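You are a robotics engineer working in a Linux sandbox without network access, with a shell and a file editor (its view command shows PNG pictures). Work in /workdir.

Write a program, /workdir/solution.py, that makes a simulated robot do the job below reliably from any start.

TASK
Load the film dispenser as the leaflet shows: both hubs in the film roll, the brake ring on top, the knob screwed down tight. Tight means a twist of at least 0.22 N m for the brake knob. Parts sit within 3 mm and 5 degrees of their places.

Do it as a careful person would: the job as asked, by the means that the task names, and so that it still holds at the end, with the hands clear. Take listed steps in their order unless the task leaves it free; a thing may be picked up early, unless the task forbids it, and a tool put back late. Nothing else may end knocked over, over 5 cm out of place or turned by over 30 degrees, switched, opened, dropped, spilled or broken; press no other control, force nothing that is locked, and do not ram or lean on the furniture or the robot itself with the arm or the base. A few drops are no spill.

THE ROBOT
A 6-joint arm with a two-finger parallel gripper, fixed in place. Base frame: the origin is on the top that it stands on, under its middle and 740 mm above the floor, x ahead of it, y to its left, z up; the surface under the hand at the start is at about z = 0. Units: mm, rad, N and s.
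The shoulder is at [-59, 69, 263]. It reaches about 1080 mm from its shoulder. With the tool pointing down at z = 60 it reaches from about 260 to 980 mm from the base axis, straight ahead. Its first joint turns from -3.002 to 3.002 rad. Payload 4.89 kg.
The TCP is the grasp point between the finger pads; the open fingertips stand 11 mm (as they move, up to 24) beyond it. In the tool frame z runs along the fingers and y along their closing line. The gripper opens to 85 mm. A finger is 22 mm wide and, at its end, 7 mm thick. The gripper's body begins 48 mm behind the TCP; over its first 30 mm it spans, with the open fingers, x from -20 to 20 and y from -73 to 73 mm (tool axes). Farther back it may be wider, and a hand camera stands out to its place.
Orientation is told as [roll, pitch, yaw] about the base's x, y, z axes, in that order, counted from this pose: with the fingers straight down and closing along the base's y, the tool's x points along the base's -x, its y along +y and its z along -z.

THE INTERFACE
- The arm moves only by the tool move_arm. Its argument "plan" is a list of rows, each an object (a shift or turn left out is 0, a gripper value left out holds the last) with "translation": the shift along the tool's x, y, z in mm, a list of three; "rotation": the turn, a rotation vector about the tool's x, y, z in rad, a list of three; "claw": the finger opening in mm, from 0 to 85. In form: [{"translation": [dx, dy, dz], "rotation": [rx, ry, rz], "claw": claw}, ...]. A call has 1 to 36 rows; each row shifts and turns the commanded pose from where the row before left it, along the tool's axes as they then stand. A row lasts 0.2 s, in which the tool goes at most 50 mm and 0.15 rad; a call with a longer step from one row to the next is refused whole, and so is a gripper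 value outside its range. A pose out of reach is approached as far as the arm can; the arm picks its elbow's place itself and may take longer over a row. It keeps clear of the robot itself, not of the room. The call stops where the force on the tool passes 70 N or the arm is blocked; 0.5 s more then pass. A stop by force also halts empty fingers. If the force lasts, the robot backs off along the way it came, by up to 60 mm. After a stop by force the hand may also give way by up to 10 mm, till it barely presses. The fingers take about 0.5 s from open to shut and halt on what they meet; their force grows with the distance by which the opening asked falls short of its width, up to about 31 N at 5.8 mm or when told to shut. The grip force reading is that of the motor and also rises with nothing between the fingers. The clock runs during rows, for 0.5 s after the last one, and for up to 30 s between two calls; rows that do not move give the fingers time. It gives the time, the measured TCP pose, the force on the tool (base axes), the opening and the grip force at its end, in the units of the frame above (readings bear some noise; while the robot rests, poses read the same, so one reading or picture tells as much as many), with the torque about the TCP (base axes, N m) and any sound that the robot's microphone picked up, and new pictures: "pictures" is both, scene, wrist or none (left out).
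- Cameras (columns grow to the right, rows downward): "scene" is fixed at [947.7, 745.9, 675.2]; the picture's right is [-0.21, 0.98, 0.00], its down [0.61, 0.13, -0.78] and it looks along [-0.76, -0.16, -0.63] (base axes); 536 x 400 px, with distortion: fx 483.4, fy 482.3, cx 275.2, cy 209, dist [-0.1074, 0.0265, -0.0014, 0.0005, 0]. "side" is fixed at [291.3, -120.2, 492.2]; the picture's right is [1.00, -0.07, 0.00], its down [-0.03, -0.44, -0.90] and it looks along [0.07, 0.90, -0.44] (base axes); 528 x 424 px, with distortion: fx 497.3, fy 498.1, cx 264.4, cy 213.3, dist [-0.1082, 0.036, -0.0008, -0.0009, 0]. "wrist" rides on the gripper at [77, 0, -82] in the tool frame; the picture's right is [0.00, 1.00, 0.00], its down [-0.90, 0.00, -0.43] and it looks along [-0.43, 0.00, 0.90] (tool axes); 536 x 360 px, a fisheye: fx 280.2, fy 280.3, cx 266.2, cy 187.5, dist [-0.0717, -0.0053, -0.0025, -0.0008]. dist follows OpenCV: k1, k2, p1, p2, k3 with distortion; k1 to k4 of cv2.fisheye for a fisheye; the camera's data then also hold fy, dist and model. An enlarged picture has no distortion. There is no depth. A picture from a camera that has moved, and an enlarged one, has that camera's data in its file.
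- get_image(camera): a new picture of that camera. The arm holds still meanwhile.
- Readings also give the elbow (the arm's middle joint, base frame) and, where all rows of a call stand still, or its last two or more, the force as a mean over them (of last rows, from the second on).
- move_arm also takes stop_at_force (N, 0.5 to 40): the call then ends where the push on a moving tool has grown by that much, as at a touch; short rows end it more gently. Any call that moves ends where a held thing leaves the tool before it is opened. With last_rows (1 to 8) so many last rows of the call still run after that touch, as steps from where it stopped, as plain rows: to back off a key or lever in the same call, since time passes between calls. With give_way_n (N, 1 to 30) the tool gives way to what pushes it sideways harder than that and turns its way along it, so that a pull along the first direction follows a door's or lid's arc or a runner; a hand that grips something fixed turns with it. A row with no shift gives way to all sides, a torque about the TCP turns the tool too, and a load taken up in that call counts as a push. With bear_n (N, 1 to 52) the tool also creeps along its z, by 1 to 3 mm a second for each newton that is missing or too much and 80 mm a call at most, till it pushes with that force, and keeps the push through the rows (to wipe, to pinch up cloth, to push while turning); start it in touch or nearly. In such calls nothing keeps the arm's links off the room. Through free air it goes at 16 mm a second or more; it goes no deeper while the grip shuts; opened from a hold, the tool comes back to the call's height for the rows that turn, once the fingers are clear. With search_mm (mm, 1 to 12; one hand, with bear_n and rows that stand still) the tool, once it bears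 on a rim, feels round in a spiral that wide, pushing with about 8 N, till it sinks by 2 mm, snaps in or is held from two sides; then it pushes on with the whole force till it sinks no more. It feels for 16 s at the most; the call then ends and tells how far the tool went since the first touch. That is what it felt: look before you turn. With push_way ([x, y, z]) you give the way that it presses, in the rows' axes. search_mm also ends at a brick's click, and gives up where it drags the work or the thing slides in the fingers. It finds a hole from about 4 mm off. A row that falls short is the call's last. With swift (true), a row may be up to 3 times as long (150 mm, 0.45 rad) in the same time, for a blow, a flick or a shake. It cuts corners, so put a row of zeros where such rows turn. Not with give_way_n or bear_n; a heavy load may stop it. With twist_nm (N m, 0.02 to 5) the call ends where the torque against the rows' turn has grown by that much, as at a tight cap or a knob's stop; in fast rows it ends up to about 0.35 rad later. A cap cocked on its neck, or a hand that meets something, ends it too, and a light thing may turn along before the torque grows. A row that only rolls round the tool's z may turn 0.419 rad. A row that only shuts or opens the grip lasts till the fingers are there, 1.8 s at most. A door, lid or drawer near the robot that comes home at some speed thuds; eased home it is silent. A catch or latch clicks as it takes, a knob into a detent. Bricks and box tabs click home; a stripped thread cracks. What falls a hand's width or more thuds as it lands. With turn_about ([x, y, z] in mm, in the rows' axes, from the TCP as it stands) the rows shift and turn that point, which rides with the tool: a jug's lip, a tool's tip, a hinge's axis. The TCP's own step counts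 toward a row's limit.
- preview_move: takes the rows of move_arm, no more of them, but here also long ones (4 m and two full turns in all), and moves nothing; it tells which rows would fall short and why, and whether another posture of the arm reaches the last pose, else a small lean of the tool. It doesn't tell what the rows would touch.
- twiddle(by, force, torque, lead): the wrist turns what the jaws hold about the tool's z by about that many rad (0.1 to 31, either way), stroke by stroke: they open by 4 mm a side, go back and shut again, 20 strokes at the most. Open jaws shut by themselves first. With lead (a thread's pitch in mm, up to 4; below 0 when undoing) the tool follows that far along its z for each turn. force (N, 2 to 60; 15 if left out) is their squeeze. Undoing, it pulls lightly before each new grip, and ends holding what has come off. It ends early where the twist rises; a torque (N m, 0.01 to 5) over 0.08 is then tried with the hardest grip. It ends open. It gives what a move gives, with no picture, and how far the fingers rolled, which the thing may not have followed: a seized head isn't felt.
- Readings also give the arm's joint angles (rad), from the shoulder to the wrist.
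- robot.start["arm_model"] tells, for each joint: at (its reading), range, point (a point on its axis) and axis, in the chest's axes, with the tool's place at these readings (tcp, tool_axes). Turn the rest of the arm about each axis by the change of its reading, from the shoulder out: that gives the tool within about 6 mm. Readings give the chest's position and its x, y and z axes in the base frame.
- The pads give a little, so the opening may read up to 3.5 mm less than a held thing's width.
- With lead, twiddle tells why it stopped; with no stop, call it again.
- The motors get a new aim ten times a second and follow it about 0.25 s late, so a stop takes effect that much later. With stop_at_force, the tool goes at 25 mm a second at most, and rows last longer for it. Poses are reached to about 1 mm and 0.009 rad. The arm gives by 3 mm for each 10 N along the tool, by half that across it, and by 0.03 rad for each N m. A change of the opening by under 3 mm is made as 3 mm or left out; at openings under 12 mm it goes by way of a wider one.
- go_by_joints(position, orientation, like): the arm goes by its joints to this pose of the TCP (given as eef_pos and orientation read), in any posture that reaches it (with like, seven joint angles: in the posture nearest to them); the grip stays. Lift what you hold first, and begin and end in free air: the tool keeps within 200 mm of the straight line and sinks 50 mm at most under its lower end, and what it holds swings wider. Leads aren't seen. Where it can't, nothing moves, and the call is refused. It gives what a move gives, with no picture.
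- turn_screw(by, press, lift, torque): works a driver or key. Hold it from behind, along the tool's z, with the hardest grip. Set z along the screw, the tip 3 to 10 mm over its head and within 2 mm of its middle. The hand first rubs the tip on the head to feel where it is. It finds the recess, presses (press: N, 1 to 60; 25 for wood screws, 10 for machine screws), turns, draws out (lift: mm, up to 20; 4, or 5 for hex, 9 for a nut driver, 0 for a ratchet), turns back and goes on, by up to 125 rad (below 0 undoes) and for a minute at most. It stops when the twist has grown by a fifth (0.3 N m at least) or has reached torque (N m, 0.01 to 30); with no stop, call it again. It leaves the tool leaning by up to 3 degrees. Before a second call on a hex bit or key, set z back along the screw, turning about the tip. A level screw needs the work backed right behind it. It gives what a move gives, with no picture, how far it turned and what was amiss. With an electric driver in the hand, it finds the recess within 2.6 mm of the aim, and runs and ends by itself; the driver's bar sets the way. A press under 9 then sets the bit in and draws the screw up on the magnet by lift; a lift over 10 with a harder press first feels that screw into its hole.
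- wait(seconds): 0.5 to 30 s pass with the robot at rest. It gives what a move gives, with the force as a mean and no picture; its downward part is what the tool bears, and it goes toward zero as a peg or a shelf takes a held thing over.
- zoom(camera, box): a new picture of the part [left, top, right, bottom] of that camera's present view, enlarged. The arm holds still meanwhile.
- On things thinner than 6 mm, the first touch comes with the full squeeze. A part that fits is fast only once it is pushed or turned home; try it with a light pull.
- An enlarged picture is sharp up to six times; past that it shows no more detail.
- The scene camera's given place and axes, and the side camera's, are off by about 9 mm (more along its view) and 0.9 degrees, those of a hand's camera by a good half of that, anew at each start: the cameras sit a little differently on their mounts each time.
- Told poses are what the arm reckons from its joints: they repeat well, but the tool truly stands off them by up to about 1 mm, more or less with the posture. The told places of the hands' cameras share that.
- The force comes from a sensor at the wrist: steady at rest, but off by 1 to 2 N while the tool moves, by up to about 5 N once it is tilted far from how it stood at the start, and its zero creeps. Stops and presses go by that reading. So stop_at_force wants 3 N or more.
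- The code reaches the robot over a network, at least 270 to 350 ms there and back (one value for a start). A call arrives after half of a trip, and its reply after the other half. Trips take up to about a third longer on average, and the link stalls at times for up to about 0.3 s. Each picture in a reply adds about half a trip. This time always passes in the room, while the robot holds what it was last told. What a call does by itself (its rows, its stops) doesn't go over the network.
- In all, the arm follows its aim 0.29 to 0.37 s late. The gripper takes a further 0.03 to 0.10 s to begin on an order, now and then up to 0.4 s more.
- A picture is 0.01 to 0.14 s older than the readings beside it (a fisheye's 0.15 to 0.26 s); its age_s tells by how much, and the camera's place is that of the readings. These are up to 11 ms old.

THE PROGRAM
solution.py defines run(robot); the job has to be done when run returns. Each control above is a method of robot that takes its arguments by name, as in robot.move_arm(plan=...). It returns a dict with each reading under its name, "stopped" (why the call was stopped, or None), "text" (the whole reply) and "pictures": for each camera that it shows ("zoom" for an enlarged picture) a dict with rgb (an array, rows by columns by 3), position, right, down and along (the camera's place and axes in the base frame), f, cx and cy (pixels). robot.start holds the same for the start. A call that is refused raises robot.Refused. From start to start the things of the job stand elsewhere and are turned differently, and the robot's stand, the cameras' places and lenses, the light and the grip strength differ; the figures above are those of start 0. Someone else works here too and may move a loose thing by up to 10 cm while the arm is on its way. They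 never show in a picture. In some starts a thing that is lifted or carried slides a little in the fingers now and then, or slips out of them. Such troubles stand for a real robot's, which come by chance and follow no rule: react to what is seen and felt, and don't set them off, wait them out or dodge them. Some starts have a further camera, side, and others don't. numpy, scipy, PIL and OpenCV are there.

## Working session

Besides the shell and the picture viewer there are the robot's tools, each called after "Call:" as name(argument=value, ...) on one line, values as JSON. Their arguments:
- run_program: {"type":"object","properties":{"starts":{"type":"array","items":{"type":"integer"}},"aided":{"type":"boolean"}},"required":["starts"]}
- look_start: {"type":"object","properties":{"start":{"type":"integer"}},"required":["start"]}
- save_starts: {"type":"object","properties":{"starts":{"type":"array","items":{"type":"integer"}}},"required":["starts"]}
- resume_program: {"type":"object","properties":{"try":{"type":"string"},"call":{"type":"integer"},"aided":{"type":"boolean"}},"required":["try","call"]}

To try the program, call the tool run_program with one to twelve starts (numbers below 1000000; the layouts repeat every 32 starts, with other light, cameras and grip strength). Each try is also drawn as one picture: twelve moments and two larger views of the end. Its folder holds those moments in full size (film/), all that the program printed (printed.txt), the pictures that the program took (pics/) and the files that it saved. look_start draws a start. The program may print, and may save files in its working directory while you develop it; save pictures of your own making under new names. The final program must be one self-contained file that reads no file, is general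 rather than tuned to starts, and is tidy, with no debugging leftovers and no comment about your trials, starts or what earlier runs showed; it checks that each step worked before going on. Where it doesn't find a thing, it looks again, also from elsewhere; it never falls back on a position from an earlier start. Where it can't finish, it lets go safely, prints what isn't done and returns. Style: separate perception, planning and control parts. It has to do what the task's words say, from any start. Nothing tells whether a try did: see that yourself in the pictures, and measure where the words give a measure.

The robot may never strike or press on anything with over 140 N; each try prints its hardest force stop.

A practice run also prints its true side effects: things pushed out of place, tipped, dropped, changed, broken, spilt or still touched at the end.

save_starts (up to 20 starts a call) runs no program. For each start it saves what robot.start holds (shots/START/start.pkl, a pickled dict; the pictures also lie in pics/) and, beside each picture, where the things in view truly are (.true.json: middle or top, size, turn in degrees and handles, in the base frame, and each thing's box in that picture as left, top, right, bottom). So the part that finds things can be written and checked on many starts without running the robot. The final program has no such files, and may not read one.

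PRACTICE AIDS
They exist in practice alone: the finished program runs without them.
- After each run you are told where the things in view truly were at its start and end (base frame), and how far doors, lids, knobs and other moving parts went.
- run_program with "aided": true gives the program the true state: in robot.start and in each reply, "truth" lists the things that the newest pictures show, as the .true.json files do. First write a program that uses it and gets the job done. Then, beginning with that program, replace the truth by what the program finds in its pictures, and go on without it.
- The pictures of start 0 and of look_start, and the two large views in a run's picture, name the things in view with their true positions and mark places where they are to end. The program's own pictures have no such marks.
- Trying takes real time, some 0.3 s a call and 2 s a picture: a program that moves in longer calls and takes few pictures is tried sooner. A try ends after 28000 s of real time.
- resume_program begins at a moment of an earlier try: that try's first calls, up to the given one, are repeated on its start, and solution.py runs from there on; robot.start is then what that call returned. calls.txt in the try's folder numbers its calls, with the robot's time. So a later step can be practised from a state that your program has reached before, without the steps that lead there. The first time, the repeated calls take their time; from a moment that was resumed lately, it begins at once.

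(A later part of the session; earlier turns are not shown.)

```bash
cd /workdir && cat dev/src/03_fit.py
```

```text
# ======================================================================================
# Perception
# ======================================================================================

# Bounds on log(red / green), log(blue / green) and log(brightness), each counted from the bench's own.
COLOURS = {
    "black": ((-0.25, -0.35, -9), (0.35, 0.2, -0.75)),
    "white": ((-0.12, -0.12, -0.7), (0.12, 0.12, 9)),
    "film": ((-0.17, -0.08, -1.2), (-0.04, 0.025, 0.3)),
    "orange": ((0.33, -9, -1.5), (1.3, -0.27, 9)),
    "green": ((-9, -9, -2), (-0.22, -0.15, 9)),
    "red": ((0.33, -0.22, -2.5), (9, 0.2, 9)),
    "blue": ((-9, 0.16, -2), (0.0, 9, 9))}


class View:
    """A picture with its lens, the camera's pose, and the (solid, pose) pairs that may block the sight."""

    def __init__(self, picture, mount_error=None):
        self.rgb = picture["rgb"]
        self.shape = np.array(self.rgb.shape[1::-1])
        self.lens = np.array([[picture["f"], 0, picture["cx"]],
                              [0, picture.get("fy", picture["f"]), picture["cy"]], [0, 0, 1.0]])
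        self.distortion = np.array(picture.get("dist", np.zeros(5)), float)
        self.fisheye = picture.get("model") == "fisheye"
        axes = np.column_stack([picture["right"], picture["down"], picture["along"]])
        self.told = frame(Rotation.from_matrix(axes).as_matrix(), picture["position"])
        self.pose = self.told if mount_error is None else self.told @ mount_error
        self.blockers = []
        self._gradients = {}

    @property
    def eye(self):
        return self.pose[:3, 3]

    def project(self, points):
        """Pixels of the points; those far outside the lens's field land far outside the picture."""
        local = apply(np.linalg.inv(self.pose), np.reshape(points, (-1, 3)))
        ahead = unit(local)[:, 2] > (0.7 if self.distortion.any() and not self.fisheye else 0.25)
        flat = local[:, :2] / np.where(ahead, local[:, 2], np.inf)[:, None]
        square = (flat ** 2).sum(axis=1, keepdims=True)
        if self.fisheye:
            angle = np.arctan(np.sqrt(square))
            flat = unit(flat) * angle * np.polyval([*self.distortion[::-1], 1], angle ** 2)
        else:
            k1, k2, p1, p2, k3 = self.distortion
            flat = flat * (np.polyval([k3, k2, k1, 1], square) + 2 * flat @ [[p2], [p1]]) + square * [p2, p1]
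        return np.where(ahead[:, None], flat * self.lens.diagonal()[:2] + self.lens[:2, 2], -1e4)

    def rays(self, pixels):
        undistort = cv2.fisheye.undistortPoints if self.fisheye else cv2.undistortPoints
        flat = undistort(np.array(pixels, float).reshape(-1, 1, 2), self.lens, self.distortion)[:, 0]
        return unit(np.column_stack([flat, np.ones(len(flat))])) @ self.pose[:3, :3].T

    def at_height(self, pixels, z):
        """Where the pixels' sight lines come down to that height."""
        rays = self.rays(pixels)
        return self.eye + rays * (z - self.eye[2]) / np.minimum(rays[:, 2:], -1e-3)

    def holds(self, pixels, border=0):
        return ((pixels >= border) & (pixels <= self.shape - 1 - border)).all(axis=-1)

    def scale(self, point):
        """Pixels to a millimetre at that point."""
        sight = point - self.eye
        return self.lens[0, 0] / (length(sight) if self.fisheye else max(sight @ self.pose[:3, 2], length(sight) / 4))

    def sees(self, points, border=0):
        return self.holds(self.project(points), border) & ~self.blocked(points)

    def blocked(self, points):
        hidden = np.zeros(len(points), bool)
        for solid, pose in self.blockers:
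            back = np.linalg.inv(pose)
            hidden |= solid.crosses(point_of(back, self.eye), apply(back, points))
        return hidden

    @cached_property
    def tones(self):
        red, green, blue = np.log(cv2.GaussianBlur(self.rgb.astype(np.float32), (0, 0), 1.0) + 5).transpose(2, 0, 1)
        tones = np.dstack([red - green, blue - green, np.max([red, green, blue], axis=0)])
        greys = tones[(np.abs(tones[..., :2] - (0, -0.04)) < (0.17, 0.2)).all(axis=2)]
        if len(greys) < 100:
            return tones - (0, 0, 5)
        return tones - np.median(greys[greys[:, 2] > np.percentile(greys[:, 2], 90) - 0.6], axis=0)

    def shows(self, colour):
        """One where the picture has that colour, else zero."""
        low, high = COLOURS[colour]
        return ((self.tones > low) & (self.tones < high)).all(axis=2).astype(np.float32)

    def gradients(self, shrink=1):
        """Colour gradients (along columns, along rows) in units of the picture's grain."""
        if shrink not in self._gradients:
            image = np.log(self.rgb.astype(np.float32) + 25)
            image = cv2.resize(image, None, fx=1 / shrink, fy=1 / shrink, interpolation=cv2.INTER_AREA)
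            image = cv2.GaussianBlur(image, (0, 0), 1.0 if shrink == 1 else 0.5)
            image = 2 * image - image.mean(axis=2, keepdims=True)      # hue counts more than shade
            across, down = cv2.Scharr(image, -1, 1, 0) / 32, cv2.Scharr(image, -1, 0, 1) / 32
            grain = float(np.median(length(across))) + 0.001
            self._gradients[shrink] = across / grain, down / grain
        return self._gradients[shrink]


def sample(image, pixels):
    """The image at an (m x n x 2) array of pixels; zero outside."""
    return cv2.remap(image, pixels.astype(np.float32), None, cv2.INTER_LINEAR)


def outline(thing, pose, view, spacing):
    """Visible points of the thing's outline and lines, so many pixels apart: in its frame, as pixels, and their normals."""
    eye = point_of(np.linalg.inv(pose), view.eye)
    rims = np.vstack([solid.rim(eye) for solid in thing.solids])
    edges = np.vstack([rims] + thing.lines)
    per_radian = view.scale(point_of(pose, thing.middle)) * length(thing.middle - eye)
    ends = np.cumsum(length(unit(edges[:, 1] - eye) - unit(edges[:, 0] - eye))) * per_radian
    along = np.interp(np.arange(0, ends[-1], spacing), np.r_[0, ends], np.arange(len(ends) + 1))
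    index = np.minimum(along.astype(int), len(ends) - 1)
    way = edges[index, 1] - edges[index, 0]
    points = edges[index, 0] + way * (along - index)[:, None]
    # The rim of a part of one colour does not stand out against the part itself.
    beyond = np.where((index < len(rims)) & (thing in PARTS), np.inf, 0.0)
    bare = ~np.any([solid.crosses(eye, points, beyond) for solid in thing.solids], axis=0)
    points, way = points[bare], way[bare]
    pixels = view.project(apply(pose, points))
    tangents = unit(view.project(apply(pose, points + 0.1 * unit(way))) - pixels)
    seen = np.flatnonzero(view.sees(apply(pose, points), 3))
    seen = seen[np.unique(pixels[seen] // spacing, axis=0, return_index=True)[1]]      # edges that coincide count once
    return points[seen], pixels[seen], tangents[seen, ::-1] * [1, -1]


def edge_offsets(view, pixels, normals, reach):
    """For each outline pixel: the way along its normal to the likeliest edge, and whether there is one."""
    steps = np.arange(-np.ceil(reach) - 1, np.ceil(reach) + 2)
    tangents = normals[:, ::-1] * [1, -1]
    spots = pixels[:, None] + steps[:, None] * normals[:, None]
    across, down = (np.mean([sample(gradient, spots + side * tangents[:, None]) for side in (-3, 0, 3)], axis=0)
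                    for gradient in view.gradients())
    strength, askew = (length(across * way[:, None, :1] + down * way[:, None, 1:]) for way in (normals, tangents))
    before, here, after = strength[:, :-2], strength[:, 1:-1], strength[:, 2:]
    peaks = (here >= before) & (here > after) & (here > 1.8) & (here > 2.5 * askew[:, 1:-1])
    merit = peaks * np.sqrt(here) * np.exp(-(steps[1:-1] / reach) ** 2)
    best = np.arange(len(pixels)), merit.argmax(axis=1)
    bend = np.minimum(before[best] - 2 * here[best] + after[best], -1e-6)
    return steps[1:-1][best[1]] + np.clip(0.5 * (before[best] - after[best]) / bend, -1, 1), peaks[best]


def support(thing, pose, view):
    """The share of the thing's visible outline that has an edge right on it."""
    points, pixels, normals = outline(thing, pose, view, 3)
    if len(points) < 50:
        return 0.0
    offsets, found = edge_offsets(view, pixels, normals, 3.0)
    return float(np.mean(found & (np.abs(offsets) < 1.5)))


def refine(thing, guess, view, slack, reaches=(4.0, 2.5, 1.5, 1.0, 0.6, 0.6)):
    """Draw the outline onto the picture's edges. slack: how far each of the six freedoms may be off."""
    change = np.zeros(6)
    slack = np.asarray(slack, float)
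    probes = np.diag([0.01] * 3 + [1e-4] * 3)
    for reach in reaches:
        pose = nudged(guess, change)
        points, pixels, normals = outline(thing, pose, view, 3)
        if len(points) < 30:
            break
        reach = float(np.clip(reach * view.scale(point_of(pose, thing.middle)), 2.5, 40))
        offsets, found = edge_offsets(view, pixels, normals, reach)
        slopes = np.column_stack([((view.project(apply(nudged(guess, change + probe), points)) - pixels)
                                   * normals).sum(axis=1) / probe.sum() for probe in probes])
        step = np.zeros(6)
        for width in reach * np.array([0.6, 0.4, 0.25, 0.2]):
            weights = 0.3 * found / (1 + ((offsets - slopes @ step) / width) ** 2) ** 2
            step = np.linalg.solve(slopes.T @ (weights[:, None] * slopes) + np.diag(slack ** -2),
                                   slopes.T @ (weights * offsets) - change / slack ** 2)
        change = change + step
    return nudged(guess, change)


class OutlineSearch:
    """Slides outlines over a coarse copy of a picture to where edges run the same way."""
    SHRINK, WAYS = 3, 12

    def __init__(self, view, reach):
        self.view = view
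        self.reach = int(np.clip(reach / self.SHRINK, 2, 70))
        across, down = view.gradients(self.SHRINK)
        self.maps = []
        for x, y, _ in heading(np.arange(self.WAYS) * np.pi / self.WAYS):
            strength = np.maximum(length(across * x + down * y) - 1.5 * length(down * x - across * y), 0)
            near = cv2.dilate((strength / (strength + 6)).astype(np.float32), np.ones((3, 3)))
            self.maps.append(np.pad(cv2.GaussianBlur(near, (0, 0), 1.0), (self.reach, self.reach + 1)))

    def slide(self, thing, pose):
        """(merit, pose) after the best level shift."""
        _, pixels, normals = outline(thing, pose, self.view, 9)
        if len(pixels) < 20:
            return 0.0, pose
        ways = np.round(bearing(normals) / np.pi * self.WAYS).astype(int) % self.WAYS
        side = 2 * self.reach + 1
        merit = sum(self.maps[way][row:row + side, column:column + side]
                    for way, (column, row) in zip(ways, (pixels / self.SHRINK).astype(int))) / (len(pixels) + 10)
        shift = (np.array(np.unravel_index(merit.argmax(), merit.shape))[::-1] - self.reach) * self.SHRINK
        middle = point_of(pose, thing.middle)
        return float(merit.max()), shifted(pose, self.view.at_height(self.view.project(middle) + shift, middle[2])[0] - middle)


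def colour_share(thing, pose, view):
    """The share of the thing's visible bulk that has its colour."""
    body = max(thing.solids[:2], key=lambda solid: solid.volume).points
    middle = body.mean(axis=0)
    points = apply(pose, np.vstack([middle + share * (body - middle) for share in (0.4, 0.8)]))
    pixels = view.project(points)[view.sees(points)]
    return float(sample(view.shows(thing.colours[0]), pixels[None]).mean()) if len(pixels) else 0.0


def share_in_sight(thing, pose, view):
    return float(view.sees(apply(pose, thing.points)).mean())


@dataclass
class Match:
    pose: np.ndarray
    merit: float

    def __lt__(self, other):
        return self.merit < other.merit


def match(thing, guess, view, slack):
    """The refined pose, with a merit from 0 to 1 for how well the picture's edges bear it out."""
    pose = refine(thing, guess, view, slack)
    at_its_height = np.exp(-((pose[2, 3] - guess[2, 3]) / (9 * slack[2])) ** 2)
    return Match(pose, support(thing, pose, view) * at_its_height)


def matches(thing, guesses, search, slack):
    """The matches that come of the most promising guesses."""
    slid = sorted((search.slide(thing, guess) for guess in guesses), key=lambda found: -found[0])
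    return [match(thing, search.slide(thing, pose)[1], search.view, slack) for _, pose in slid[:6]]


def discounted(thing, found, view):
    """The match, with less merit if the thing's colour is lacking or most of it would be hidden."""
    colour, sight = colour_share(thing, found.pose, view), share_in_sight(thing, found.pose, view)
    return Match(found.pose, found.merit * min(1.0, 0.6 + 4 * colour) * min(1.0, 0.4 + sight))


def attitudes(thing, tilts):
    """The axes that tell apart how the thing looks at these tilts."""
    for tilt in tilts:
        lying = 0 < tilt < np.pi
        spins = np.arange(0, thing.period - 0.01, np.pi / 6 if lying else np.pi / 12) if thing.period else [0.0]
        for yaw, spin in product(all_round(16) if lying else [0.0], spins):
            yield turn("z", yaw) @ turn("y", tilt) @ turn("z", spin)


SURE, LIKELY, POOR = 0.8, 0.6, 0.4                         # merits of a match
STANDING = (10, 10, 1.0, 0.003, 0.003, 0.3)                # slacks: flat on a surface of known height,
LYING = (10, 10, 1.5, 0.04, 0.04, 0.3)                     # on its side,
ANYHOW = (10, 10, 10, 0.3, 0.3, 0.3)                       # or propped against something


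def recognise(thing, view, spot, reach, floors, standing=STANDING):
    """The best match for the thing within reach of the spot, however it lies on one of the floors."""
    search = OutlineSearch(view, reach * view.scale(spot))
    trials = [((0.0,), standing, 0.0)]
    if thing in PARTS:
        trials += [(thing.rests[1:], LYING, LIKELY),
                   (np.arange(0.35, np.pi / 2 if thing.reversible else np.pi, 0.4), ANYHOW, (LIKELY + SURE) / 2)]
    best = Match(frame(origin=spot), 0.0)
    for tilts, slack, least in trials:
        guesses = [thing.resting(axes, spot, floor) for axes in attitudes(thing, tilts) for floor in floors]
        found = max(discounted(thing, found, view) for found in matches(thing, guesses, search, slack))
        if found.merit > max(best.merit + 0.08, least):
            best = found
        if best.merit > SURE:
            break
    return best


PLAN_STEP = 6.0
PLAN_GRID = np.stack(np.meshgrid(np.arange(-500, 1250, PLAN_STEP), np.arange(-1150, 1150, PLAN_STEP), [0.0]), axis=-1)[:, :, 0]


def from_above(view, image, height):
    """The image laid out on the plan grid, as if all that it shows were at that height."""
    return sample(image, view.project(PLAN_GRID + height * UP).reshape(PLAN_GRID.shape[:2] + (2,)))


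def colour_spots(thing, view):
    """Places where a patch of the thing's colour and size stands out, the likeliest first."""
    spots, merits = [], []
    radius = min(thing.size, 60.0 if thing not in PARTS else 28.0) / PLAN_STEP
    for colour, height in zip(thing.colours, (thing.solids[0].points[:, 2].mean(), thing.points[:, 2].max())):
        plan = from_above(view, view.shows(colour), height)
        merit = cv2.GaussianBlur(plan, (0, 0), 0.6 * radius) - cv2.GaussianBlur(plan, (0, 0), 2.2 * radius)
        peaks = (merit > 0.1) & (merit == ndimage.maximum_filter(merit, int(3 * radius)))
        bench_around = cv2.GaussianBlur(from_above(view, view.shows("white"), height), (0, 0), 2.2 * radius)
        spots.append(PLAN_GRID[peaks] + height * UP)
        merits.append(merit[peaks] * (0.1 + bench_around[peaks] ** 2))
    spots = np.vstack(spots)[np.argsort(-np.concatenate(merits))]
    return spots[~view.blocked(spots)]


def find_leaflet(view):
    """The pose at which the leaflet's coloured prints fall on patches of their colours."""
    prints = []
    for colour, places in LEAFLET_PRINT.items():
        image = view.shows(colour)
        for point in apply(LEAFLET_FACE, [(u, v, 0) for u, v in places]):
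            near = cv2.dilate(from_above(view, image, point[2]), np.ones((3, 3)))
            prints.append((point, cv2.GaussianBlur(near, (0, 0), 1.0)))
    best = Match(frame(), 0.0)
    for axes in turn("z", all_round(180)):
        merit = sum(np.roll(plan, -np.round((axes @ point)[1::-1] / PLAN_STEP).astype(int), axis=(0, 1))
                    for point, plan in prints) / len(prints)
        if merit.max() > best.merit:
            best = Match(frame(axes, PLAN_GRID.reshape(-1, 3)[merit.argmax()]), float(merit.max()))
    return best
```

```bash
cd /workdir && cat dev/src/04_eyes.py
```

```text
class Eyes:
    """Takes pictures and finds things in them. Positions come from the wrist camera; fixed cameras give hints."""

    def __init__(self, robot, arm, room):
        self.robot, self.arm, self.room = robot, arm, room
        self.fixed = [camera for camera in robot.start["pictures"] if camera != "wrist"]
        self.finder = View(robot.start["pictures"]["wrist"])
        self.mount = np.linalg.inv(arm.pose) @ self.finder.told
        self.mount_error = np.eye(4)
        self.standing = (15, 15, 15, 0.03, 0.03, 0.3)      # loose until the mount is calibrated

    def blockers(self, subject):
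        return self.room.blockers(subject) + self.arm.blockers(subject)

    def wrist_view(self, picture, subject):
        view = View(picture, self.mount_error)
        view.blockers = self.blockers(subject)
        return view

    def wide(self, camera="wrist", subject=None):
        picture = self.robot.get_image(camera=camera)["pictures"][camera]
        if camera == "wrist":
            return self.wrist_view(picture, subject)
        view = View(picture)
        view.blockers = self.room.blockers(subject)
        return view

    def close_up(self, subject, points, margin):
        """An enlarged wrist picture of the points and a margin round them; None if they are out of view."""
        self.finder.pose = self.arm.pose @ self.mount @ self.mount_error
        pixels = self.finder.project(points)
        pixels = pixels[self.finder.holds(pixels)]
        if len(pixels) < len(points) / 3:
            return None
        border = margin * self.finder.scale(points.mean(axis=0)) + 8
        corners = np.clip([pixels.min(axis=0) - border, pixels.max(axis=0) + border], 0, self.finder.shape)
        reply = self.robot.zoom(camera="wrist", box=corners.astype(int).ravel().tolist())
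        return self.wrist_view(reply["pictures"]["zoom"], subject)

    def confirm(self, thing, pose, reach, least=LIKELY):
        """The thing's pose if it is seen within reach of this one, else None."""
        view = self.close_up(thing, apply(pose, thing.points), reach)
        if view is None:
            return None
        search = OutlineSearch(view, reach * view.scale(point_of(pose, thing.middle)))
        slack = LYING if thing in PARTS and tilt_of(pose) > 0.02 else self.standing
        found = max(match(thing, guess, view, slack) for guess in (pose, search.slide(thing, pose)[1]))
        return found.pose if found.merit > least else None

    def gone(self):
        """The things whose places are in plain sight from here, but which are not there."""
        view, gone = self.wide(), []
        for thing, pose in self.room.places.items():
            view.blockers = self.blockers(thing)
            in_sight = unit(pose[:3, 3] - view.eye) @ view.pose[:3, 2] > 0.7 and share_in_sight(thing, pose, view) > 0.7
            if in_sight and colour_share(thing, pose, view) < 0.4 and self.confirm(thing, pose, 10, POOR) is None:
                gone.append(thing)
        return gone

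    def examine(self, thing, spot, reach=45.0):
        """The thing's pose if it lies within reach of the spot in any way, else None."""
        view = self.close_up(thing, spot + thing.size * np.vstack([np.eye(3), -np.eye(3)]), reach)
        if view is None:
            return None
        found = recognise(thing, view, spot, reach, self.room.floors_near(thing, spot), self.standing)
        return found.pose if found.merit > LIKELY else None

    def spots(self, thing, camera):
        spots = colour_spots(thing, self.wide(camera, thing))
        return spots[self.room.on_bench(spots)]

    def scan(self, thing, *hints):
        """The thing's pose if it is seen from here, at a patch of its colour or at a hinted spot, else None."""
        spots = self.spots(thing, "wrist")
        for spot in (*spots[:1], *hints, *spots[1:3]):
            pose = self.examine(thing, spot)
            if pose is not None:
                return pose
        return None

    def on_spindle(self, part):
        """The part's pose if it is on the spindle at any height, else None."""
        for top in (part.seat + 9, SPINDLE_TOP):
            guesses = [frame(axes, self.room.spindle + height * UP)
                       for axes in attitudes(part, (0.0,)) for height in np.arange(part.seat, top, 4)]
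            view = self.close_up(part, np.vstack([apply(guesses[end], part.points) for end in (0, -1)]), 8)
            if view is not None:
                found = max(matches(part, guesses, OutlineSearch(view, 0), (1, 1, 4, 0.01, 0.01, 0.3)))
                if found.merit > LIKELY:
                    return found.pose
        return None

    def in_hand(self, load):
        """The load with its pose in the fingers as now seen, or None."""
        part, pose = load.part, self.arm.pose @ load.pose
        view = self.close_up(part, apply(pose, part.points), 12)
        slack = (3, 3, 3, 0.05, 0.05, 0.05)
        found = match(part, pose, view, slack)
        if found.merit < SURE:
            pads = fingertip(self.arm.opening) - 8
            slips = [self.arm.pose @ frame(turn("y", swing), (pads + sag) * UP) @ shifted(load.pose, -pads * UP)
                     for swing, sag in product(np.arange(-0.45, 0.5, 0.15), (0, 4, 8))]
            search = OutlineSearch(view, 12 * view.scale(pose[:3, 3]))
            found = max(found, *matches(part, slips, search, slack))
        return Load(part, np.linalg.inv(self.arm.pose) @ found.pose) if found.merit > LIKELY else None

    def calibrate(self, looks):
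        """Find how the camera truly sits from (tool pose, seen dispenser pose) pairs.

        Gives the dispenser's pose, or None if the looks do not agree.
        """
        marks = np.vstack([DISPENSER.blocks[0].corners(), SPINDLE_TOP * UP, (0, 84, 130)])
        seen = [apply(np.linalg.inv(tool @ self.mount @ self.mount_error) @ pose, marks) for tool, pose in looks]

        def standing_at(x, y, z, yaw):
            return frame(turn("z", yaw), (x, y, z))

        def misfit(values):
            mount, points = self.mount @ nudged(np.eye(4), values[:6]), apply(standing_at(*values[6:]), marks)
            misses = [(unit(apply(np.linalg.inv(tool @ mount), points)) - unit(sight)) * length(sight)[:, None]
                      for (tool, _), sight in zip(looks, seen)]
            return np.r_[np.ravel(misses), values[:3] / 15, values[3:6] / 0.02, values[8] / 0.5]

        first = looks[0][1]
        values = least_squares(misfit, np.r_[np.zeros(6), first[:2, 3], 0, bearing(first[:3, 0])], loss="soft_l1").x
        self.disagreement = np.sqrt(np.mean(misfit(values) ** 2))
        if self.disagreement > 0.7:
            return None
        self.mount_error, self.standing = nudged(np.eye(4), values[:6]), STANDING
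        return standing_at(*values[6:])
```

```bash
cd /workdir && cat dev/src/05_plan.py
```

```text
# ======================================================================================
# Planning
# ======================================================================================

LEAST_GAP, GOOD_GAP = 3.0, 30.0
TIP_GAP = 2.0                # between the fingertips and what lies under them
STANDOFF = 55.0              # the last stretch to a grip, along the fingers
STROKE = 50.0                # how far a part is pushed at a time
HOVER = SPINDLE_TOP + 22     # the height of a part's foot while it is carried


class Kinematics:
    """The arm's joints and links for given poses of the tool, from the model that the robot tells."""
    LINK_RADII = np.array([62, 62, 55, 40, 40, 40, 40, 55, 62, 62])

    def __init__(self, start):
        model = start["arm_model"]
        real = [index for index, axis in enumerate(model["axis"]) if any(axis)]
        point, axis, self.ranges = (np.array(model[key], float)[real] for key in ("point", "axis", "range"))
        self.shoulder = point[0] + start["chest position"]
        self.upper_arm, self.forearm = length(np.cross(np.diff(point[1:4], axis=0), axis[1]))
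        self.offset = (point[4] - point[0]) @ axis[1]
        self.wrist = abs((point[5] - point[4]) @ axis[4])
        self.hand = (model["tcp"] - point[4]) @ axis[5]

    def solve(self, tools):
        """Joint angles (n x 6), how far they stay from their limits (n), and centres of the links (n x 10 x 3)."""
        along = tools[:, :3, 2]
        outer = tools[:, :3, 3] - self.hand * along - self.shoulder
        radius = np.maximum(length(outer[:, :2]), self.offset)
        base = bearing(outer) - np.arcsin(self.offset / radius)
        ahead, aside = heading(base), heading(base + np.pi / 2)
        back = unit(np.cross(aside, along))
        inner = outer + self.wrist * back
        out, up = (inner * ahead).sum(axis=1), inner[:, 2]
        bend = np.arccos(np.clip((out ** 2 + up ** 2 - self.upper_arm ** 2 - self.forearm ** 2)
                                 / (2 * self.upper_arm * self.forearm), -1, 1))
        lift = np.arctan2(out, up) - np.arctan2(self.forearm * np.sin(bend), self.upper_arm + self.forearm * np.cos(bend))
        pitch = np.arctan2(-(along * ahead).sum(axis=1), -along[:, 2])
        roll = np.arctan2(-(back * tools[:, :3, 1]).sum(axis=1), (back * tools[:, :3, 0]).sum(axis=1))
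        joints = np.column_stack([base, lift, bend, lift + bend - pitch, np.arccos((along * aside).sum(axis=1)), roll])
        spare = np.minimum(joints - self.ranges[:, 0], (self.ranges[:, 1] - joints) * (1, 1, 3, 1, 1, 1))
        spare = np.minimum(spare.min(axis=1), radius / self.offset - 1.1)
        elbow = self.upper_arm * (np.sin(lift)[:, None] * ahead + np.cos(lift)[:, None] * UP)
        forearm = [elbow + share * (inner - self.offset * aside - elbow) for share in np.linspace(1, 0, 7)]
        return joints, spare, self.shoulder + np.stack([outer, inner, *forearm, elbow + self.offset * aside], axis=1)

    def roll(self, tool):
        return self.solve(tool[None])[0][0, 5]

    def within_reach(self, tool):
        """The pose, shifted towards the robot or away from it until the joints have room."""
        outward = heading(bearing(tool[:3, 3] - self.shoulder))
        steps = np.array(sorted(range(-200, 101, 10), key=abs))
        tools = shifted(tool, steps[:, None] * outward)
        return tools[np.minimum(self.solve(tools)[1], 0.2).argmax()]


class Room:
    """Where the leaflet, the dispenser and the loose parts were last seen."""

    def __init__(self):
        self.leaflet = None
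        self.places = {}
        self.loaded = 0
        self.landmarks = {}      # where each thing was first seen: there the bench is sure to be

    @property
    def stack(self):
        return dispenser_with(self.loaded)

    @property
    def spindle(self):
        return self.places[self.stack][:3, 3]

    def note(self, thing, pose):
        self.landmarks.setdefault(thing.name, pose[:3, 3] * (1, 1, 0))
        self.places[thing] = pose

    def count_loaded(self, part):
        self.places.pop(part, None)
        pose = self.places.pop(self.stack)
        self.loaded += 1
        self.places[self.stack] = pose

    def fixtures(self):
        fixtures = [(block, np.eye(4)) for block in STAND]
        if self.leaflet is not None:
            card = Block(tuple(np.subtract(LEAFLET_CARD.low, 8)), tuple(np.add(LEAFLET_CARD.high, 8)))
            fixtures += [(card, self.leaflet @ LEAFLET_FACE), (LEAFLET_PROP, self.leaflet), (WALL, self.leaflet)]
        return fixtures

    def blockers(self, subject):
        blockers = [(solid, pose) for thing, pose in self.places.items() if thing is not subject for solid in thing.solids]
        blockers.append((Convex(STAND[0].corners()), np.eye(4)))
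        if self.leaflet is not None:
            blockers.append((Convex(LEAFLET_CARD.corners()), self.leaflet @ LEAFLET_FACE))
        return blockers

    def on_bench(self, points):
        return BENCH.distance(apply(np.linalg.inv(self.leaflet), points)) < 0

    def floors_near(self, thing, spot):
        """The heights of the surfaces that the thing may lie on near the spot."""
        if thing in PARTS and self.stack in self.places:
            local = point_of(np.linalg.inv(self.places[self.stack]), spot * (1, 1, 0))
            if DISPENSER.blocks[0].distance(local) < 30:
                return 0.0, PLATE_TOP
        return (0.0,)

    def clearance(self, points, part):
        """How far the points are from everything but that part."""
        blocks = self.fixtures() + [(block, pose) for thing, pose in self.places.items() if thing is not part
                                    for block in thing.blocks]
        return np.min([block.distance(apply(np.linalg.inv(pose), points)) for block, pose in blocks], axis=0)

    def free_spots(self, part, shoulder):
        """A few roomy places on the bench at a handy distance from the robot."""
        marks = np.array(list(self.landmarks.values()))
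        spots = np.unique(np.round((marks[:, None, None] + marks[:, None] + marks).reshape(-1, 3) / 90) * 30, axis=0)
        unhandy = np.maximum(np.abs(length(spots[:, :2] - shoulder[:2]) - 560) - 100, 0)
        merit = np.minimum(self.clearance(spots, part), 150) - 0.5 * unhandy
        return spots[np.argsort(-merit)[:9:3]]


@dataclass
class Pick:
    tool: np.ndarray             # where the fingers close
    width: float                 # of the part between them
    release_tilt: float = None   # the part's tilt when it is set down again; None if it goes on the spindle


def waist_grips(part, leans=np.linspace(-0.9, 0.9, 25)):
    """Tool poses in the part's frame that hold it deep by its waist."""
    radius, bottom, _ = part.waist
    grips = []
    for lean in leans:
        axes = tool_axes(0.0, lean)
        side = -1 if lean >= 0 else 1                  # the pad's lowest corner
        corner = (-side * PAD_HALF_WIDTH * max(0.0, 1 - abs(lean) / 0.6), 0, bottom + TIP_GAP)
        grips.append(frame(axes, corner - axes @ (side * PAD_HALF_WIDTH, 0, fingertip(2 * radius))))
    return np.array(grips)


def girth_grips(part):
    """Tool poses in the part's frame that hold it across its widest band, from all sides."""
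    radius, bottom, top = part.girth
    tip = fingertip(2 * radius)
    return np.array([frame(axes, (bottom + top) / 2 * UP - axes @ (x, 0, tip - depth))
                     for axes in tool_axes(0.0, all_round(48)) for x, depth in ((0, 11), (0, 6), (-6, 4), (6, 4))])


def upright(part, pose):
    """The same pose, with a part whose ends are alike counted as the right way up."""
    return pose @ frame(turn("x", np.pi), 2 * part.middle) if part.reversible and pose[2, 2] < 0 else pose


def squared(pose):
    """The same pose of a round part, turned about its axis until its y axis is level."""
    return frame(turn("z", bearing(pose[:3, 2])) @ turn("y", tilt_of(pose)), pose[:3, 3])


def realigned(tool, before, after):
    """The tool pose that goes along with a round part from one pose to another, without turning about its axis."""
    axes = Rotation.align_vectors([after[:3, 2]], [before[:3, 2]])[0].as_matrix()
    return frame(axes, after[:3, 3] - axes @ before[:3, 3]) @ tool


class Planner:
    """Chooses grips, viewpoints and routes that the arm can reach and that keep it clear of everything."""

    def __init__(self, kinematics, room, arm):
        self.kinematics, self.room, self.arm = kinematics, room, arm

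    def gaps(self, tools, links, opening, load=None, places=None):
        """Clearance of each obstacle (rows) from the hand, the arm and the load at each pose (columns)."""
        hand = hand_model(round(opening))
        cargo = np.vstack([apply(load.pose, skin) for skin in load.part.skins]) if load else np.empty((0, 3))
        outer = np.vstack([hand.skin, hand.tips, cargo])
        backs = np.linalg.inv(tools)

        def from_links(block, back):
            return (block.distance(apply(back, links)) - Kinematics.LINK_RADII).min(axis=1)

        def from_hand(points):
            return np.min([block.distance(points).min(axis=1) for block in hand.blocks], axis=0)

        upper_arm = links[:, -1:] + np.linspace(0, 1, 8)[:, None] * (self.kinematics.shoulder - links[:, -2:-1])
        rows = [np.minimum(apply(tools, hand.skin)[..., 2].min(axis=1), (links[..., 2] - Kinematics.LINK_RADII).min(axis=1)),
                from_hand(apply(backs, upper_arm)) - 65]
        for block, pose in self.room.fixtures():
            back = np.linalg.inv(pose)
            row = from_links(block, back)
            near = block.distance(point_of(back @ tools, -60 * UP)) < 220
            row[near] = np.minimum(row[near], block.distance(apply(back @ tools[near], outer)).min(axis=1))
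            rows.append(row)
        for thing, pose in (self.room.places if places is None else places).items():
            back = np.linalg.inv(pose)
            for block, skin in zip(thing.blocks, thing.skins):
                row = from_links(block, back)
                near = block.distance(point_of(back @ tools, -60 * UP)) < 220
                row[near] = np.min([row[near], from_hand(apply(backs[near] @ pose, skin)),
                                    block.distance(apply(back @ tools[near], cargo)).min(axis=1, initial=np.inf)], axis=0)
                rows.append(row)
        return np.array(rows)

    def cost(self, tools, opening, load=None, places=None):
        """How awkward each of the poses is; infinite where it cannot be taken."""
        flat = tools.reshape(-1, 4, 4)
        joints, spare, links = self.kinematics.solve(flat)
        usable = (spare > 0.1) & (flat[:, 2, 2] < -0.35)
        gaps = self.gaps(flat[usable], links[usable], opening, load, places)
        cost = np.full(len(flat), np.inf)
        cost[usable] = np.where(gaps < LEAST_GAP, np.inf, 6 * np.maximum(1 - gaps / GOOD_GAP, 0) ** 3).sum(axis=0)
        cost += (4 * np.maximum(1 - spare / 0.6, 0) ** 2 + np.arccos(np.clip(-flat[:, 2, 2], -1, 1))
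                 + 0.03 * np.abs(joints[:, 5] - self.kinematics.roll(self.arm.pose)))
        for failed in self.arm.missed:
            cost += 5 * (length(apply(flat, np.eye(3) * 100) - apply(failed, np.eye(3) * 100)).max(axis=1) < 70)
        return cost.reshape(tools.shape[:-2])

    def others(self, part):
        return {thing: pose for thing, pose in self.room.places.items() if thing is not part}

    def threading(self, part, grips):
        """For each grip and each yaw: the tool pose with the part on its seat, and the cost of getting it there."""
        tools = frame(turn("z", all_round(24)), self.room.spindle + part.seat * UP) @ grips[:, None]
        places = self.others(part)
        places[DISPENSER] = places.pop(self.room.stack)
        opening = 2 * part.waist[0] + 20
        cost = self.cost(tools, opening, places=places) + self.cost(self.hover(part, tools), opening, places=places)
        cost += self.cost(shifted(tools, (HOVER - part.seat) * UP), opening, places={})
        if part is KNOB:     # leave the wrist room for the first turn
            cost += 0.5 * np.abs(self.kinematics.solve(tools.reshape(-1, 4, 4))[0][:, 5] + 2).reshape(cost.shape)
        return tools, cost

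    def hover(self, part, seated):
        """The pose above and beside the spindle from which the camera sees the dispenser past the held part."""
        above = shifted(seated, (HOVER - part.seat) * UP)
        camera, sight = point_of(above, WRIST_CAMERA), above[..., :3, :3] @ (-0.13, 0, 1)
        seen = camera + sight * (SPINDLE_TOP / 2 - camera[..., 2:]) / np.minimum(sight[..., 2:], -0.3)
        return shifted(above, (self.room.spindle - seen) * (1, 1, 0))

    def setting_down(self, part, grips, tilt, width):
        """For each grip and each way of resting the part on a free spot: the tool pose and its cost."""
        spots = self.room.free_spots(part, self.kinematics.shoulder)
        rests = np.array([part.resting(axes @ turn("y", lean), spot)
                          for spot in spots for lean in {tilt, -tilt} for axes in turn("z", all_round(8))])
        tools = rests @ grips[:, None]
        return tools, self.gripping_cost(part, tools, width)

    def gripping_cost(self, part, tools, width):
        cost = np.full(tools.shape[:-2], np.inf)
        clear = apply(tools, hand_model(round(width)).tips)[..., 2].min(axis=-1) > 0.3
        opening = approach_opening(width)
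        cost[clear] = self.cost(tools[clear], opening, places=self.others(part)) + 5 * np.abs(tools[clear][:, 2, 1])
        clear = np.isfinite(cost)
        cost[clear] += self.cost(tools[clear] @ frame(origin=-STANDOFF * UP), opening, places=self.others(part))
        return cost

    def best_pick(self, part, grips, width, release, spins):
        """The grip that is handiest both to take and for what follows, as a tool pose; None if there is none."""
        body = hand_model(round(width)).blocks[4:]
        skin = apply(np.linalg.inv(grips), np.vstack(part.skins))
        grips = grips[np.min([block.distance(skin).min(axis=1) for block in body], axis=0) > 0.5]
        tools = squared(upright(part, self.room.places[part])) @ frame(turn("z", all_round(spins))) @ grips[:, None]
        cost = self.gripping_cost(part, tools, width)
        usable = np.isfinite(cost).any(axis=1)
        _, onward = (self.threading(part, grips[usable]) if release is None
                     else self.setting_down(part, grips[usable], release, width))
        cost[usable] += onward.min(axis=1, keepdims=True)
        return cheapest(tools, cost)

    def pick(self, part):
        """How to take the part: for the spindle if it can be, else to set it down in a better way."""
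        tilt = tilt_of(upright(part, self.room.places[part]))
        ways = [(girth_grips(part), part.girth, release) for release in part.releases if release < tilt - 0.3]
        ways.append((girth_grips(part), part.girth, tilt))
        if tilt < 1.0:
            for_spindle = waist_grips(part, [0.0]) if part is KNOB else waist_grips(part)
            ways = [(for_spindle, part.waist, None), (waist_grips(part), part.waist, 0.0)] + ways
        for grips, (radius, _, _), release in ways:
            tool = self.best_pick(part, grips, 2 * radius, release, 2 if np.sin(tilt) > 0.85 else 24)
            if tool is not None:
                return Pick(tool, 2 * radius, release)
        return None

    def shove(self, part):
        """Tool poses (from, to) for pushing the part into the open with shut fingers; None if there is no way."""
        pose = self.room.places[part]
        middle, skin = point_of(pose, part.middle), apply(pose, np.vstack(part.skins))
        tip = middle - 0.5 * (middle[2] - skin[:, 2].min()) * UP
        axes = (tool_axes(all_round(8)[:, None], np.array([0.0, 0.5, 1.0]))[:, :, None] @ turn("z", all_round(4))).reshape(-1, 3, 3)
        strokes, costs = [], []
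        for way in heading(all_round(16)):
            gaps = [self.room.clearance(skin + along * way, part).min() for along in np.linspace(0, STROKE, 5)]
            behind = ((skin - middle) @ way).min() - 16
            tools = frame(axes, tip + np.linspace(behind, behind + STROKE, 3)[:, None, None] * way - fingertip(0) * axes[..., 2])
            outward = way @ unit(middle - np.mean(list(self.room.landmarks.values()), axis=0))
            if min(gaps) > min(gaps[0], 0) - 4:
                strokes.append(np.stack([tools[0], tools[-1]], axis=1))
                costs.append(self.cost(tools, 0, places=self.others(part)).mean(axis=0) + 2 * outward - 0.1 * gaps[-1])
        return cheapest(np.array(strokes), np.array(costs))

    def viewpoint(self, target, aim, lean=0.0, roll=None):
        """A pose that has the target at the point aim of the tool frame, near that lean and wrist roll if it can be."""
        leans = np.array([-0.6, -0.3, 0.0, 0.3, 0.6])[:, None]
        axes = tool_axes(all_round(24), leans)
        tools = frame(axes, target - axes @ np.array(aim, float))
        cost = self.cost(tools, self.arm.opening, self.arm.load) + 3 * np.abs(leans - lean)
        cost[self.lowest(tools) < HOVER] = np.inf
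        if roll is not None:
            cost += np.abs(self.kinematics.solve(tools.reshape(-1, 4, 4))[0][:, 5] - roll).reshape(cost.shape)
        return cheapest(tools, cost)

    def lowest(self, tools):
        """The height of the lowest point of the fingers and their load."""
        points = hand_model(round(self.arm.opening)).tips
        if self.arm.load:
            points = np.vstack([points, apply(self.arm.load.pose, self.arm.load.part.points)])
        return apply(tools, points)[..., 2].min(axis=-1)

    def sweep(self, start, end):
        """Closely spaced poses from one to the other, turning the way round that the wrist allows."""
        (first, last), _, _ = self.kinematics.solve(np.array([start, end]))
        allowed = (last[0] - first[0]) - (last[5] - first[5])
        swing = allowed + wrapped(yaw_of(end) - yaw_of(start) - allowed)
        rest = rotation_vector((turn("z", swing) @ start[:3, :3]).T @ end[:3, :3])
        shift = end[:3, 3] - start[:3, 3]
        count = int(max(length(shift) / 12, np.hypot(swing, length(rest)) / 0.045)) + 1
        shares = np.arange(1, count + 1)[:, None] / count
        return frame(turn("z", swing * shares[:, 0]) @ start[:3, :3] @ Rotation.from_rotvec(rest * shares).as_matrix(),
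                     start[:3, 3] + shares * shift)

    def detours(self, start, goal):
        """Lists of corners to pass on the way, the plainest first."""
        if length((goal - start)[:2, 3]) < 60:
            yield []
        for height, tuck in product((HOVER, 290, 350), (0, 60, 150)):
            ends = [shifted(pose, max(height - self.lowest(pose), 0) * UP) for pose in (start, goal)]
            radii = [length((pose[:3, 3] - self.kinematics.shoulder)[:2]) for pose in ends]
            ends = [self.kinematics.within_reach(self.at_radius(pose, radius + np.clip(500 - radius, -tuck, tuck)))
                    for pose, radius in zip(ends, radii)]
            yield ends
            way = self.sweep(*ends)
            for radius in (max(radii) + 20, 500):
                yield [ends[0], self.at_radius(way[len(way) // 2], radius), ends[1]]

    def at_radius(self, pose, radius):
        out = (pose[:3, 3] - self.kinematics.shoulder) * (1, 1, 0)
        return shifted(pose, radius * unit(out) - out)

    def route(self, goal):
        """Legs of closely spaced poses that lead from here to the goal, or None."""
        start = self.arm.pose
        for corners in self.detours(start, goal):
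            legs = [self.sweep(a, b) for a, b in zip([start] + corners, corners + [goal])]
            tools = np.concatenate([start[None]] + legs)
            joints, spare, links = self.kinematics.solve(tools)
            if spare.min() < min(0.06, spare[0] - 0.01) or np.abs(np.diff(joints[:, 5])).max() > 1:
                continue
            gaps = np.vstack([self.gaps(tools, links, self.arm.opening, self.arm.load), self.lowest(tools)])
            if (gaps.min(axis=1) > np.minimum(gaps[:, [0, -1]].min(axis=1), 17) - 2).all():
                return legs
        return None


def approach_opening(width):
    return min(width + 22, WIDEST_OPENING)


def cheapest(tools, cost):
    return tools[np.unravel_index(cost.argmin(), cost.shape)] if np.isfinite(cost).any() else None
```

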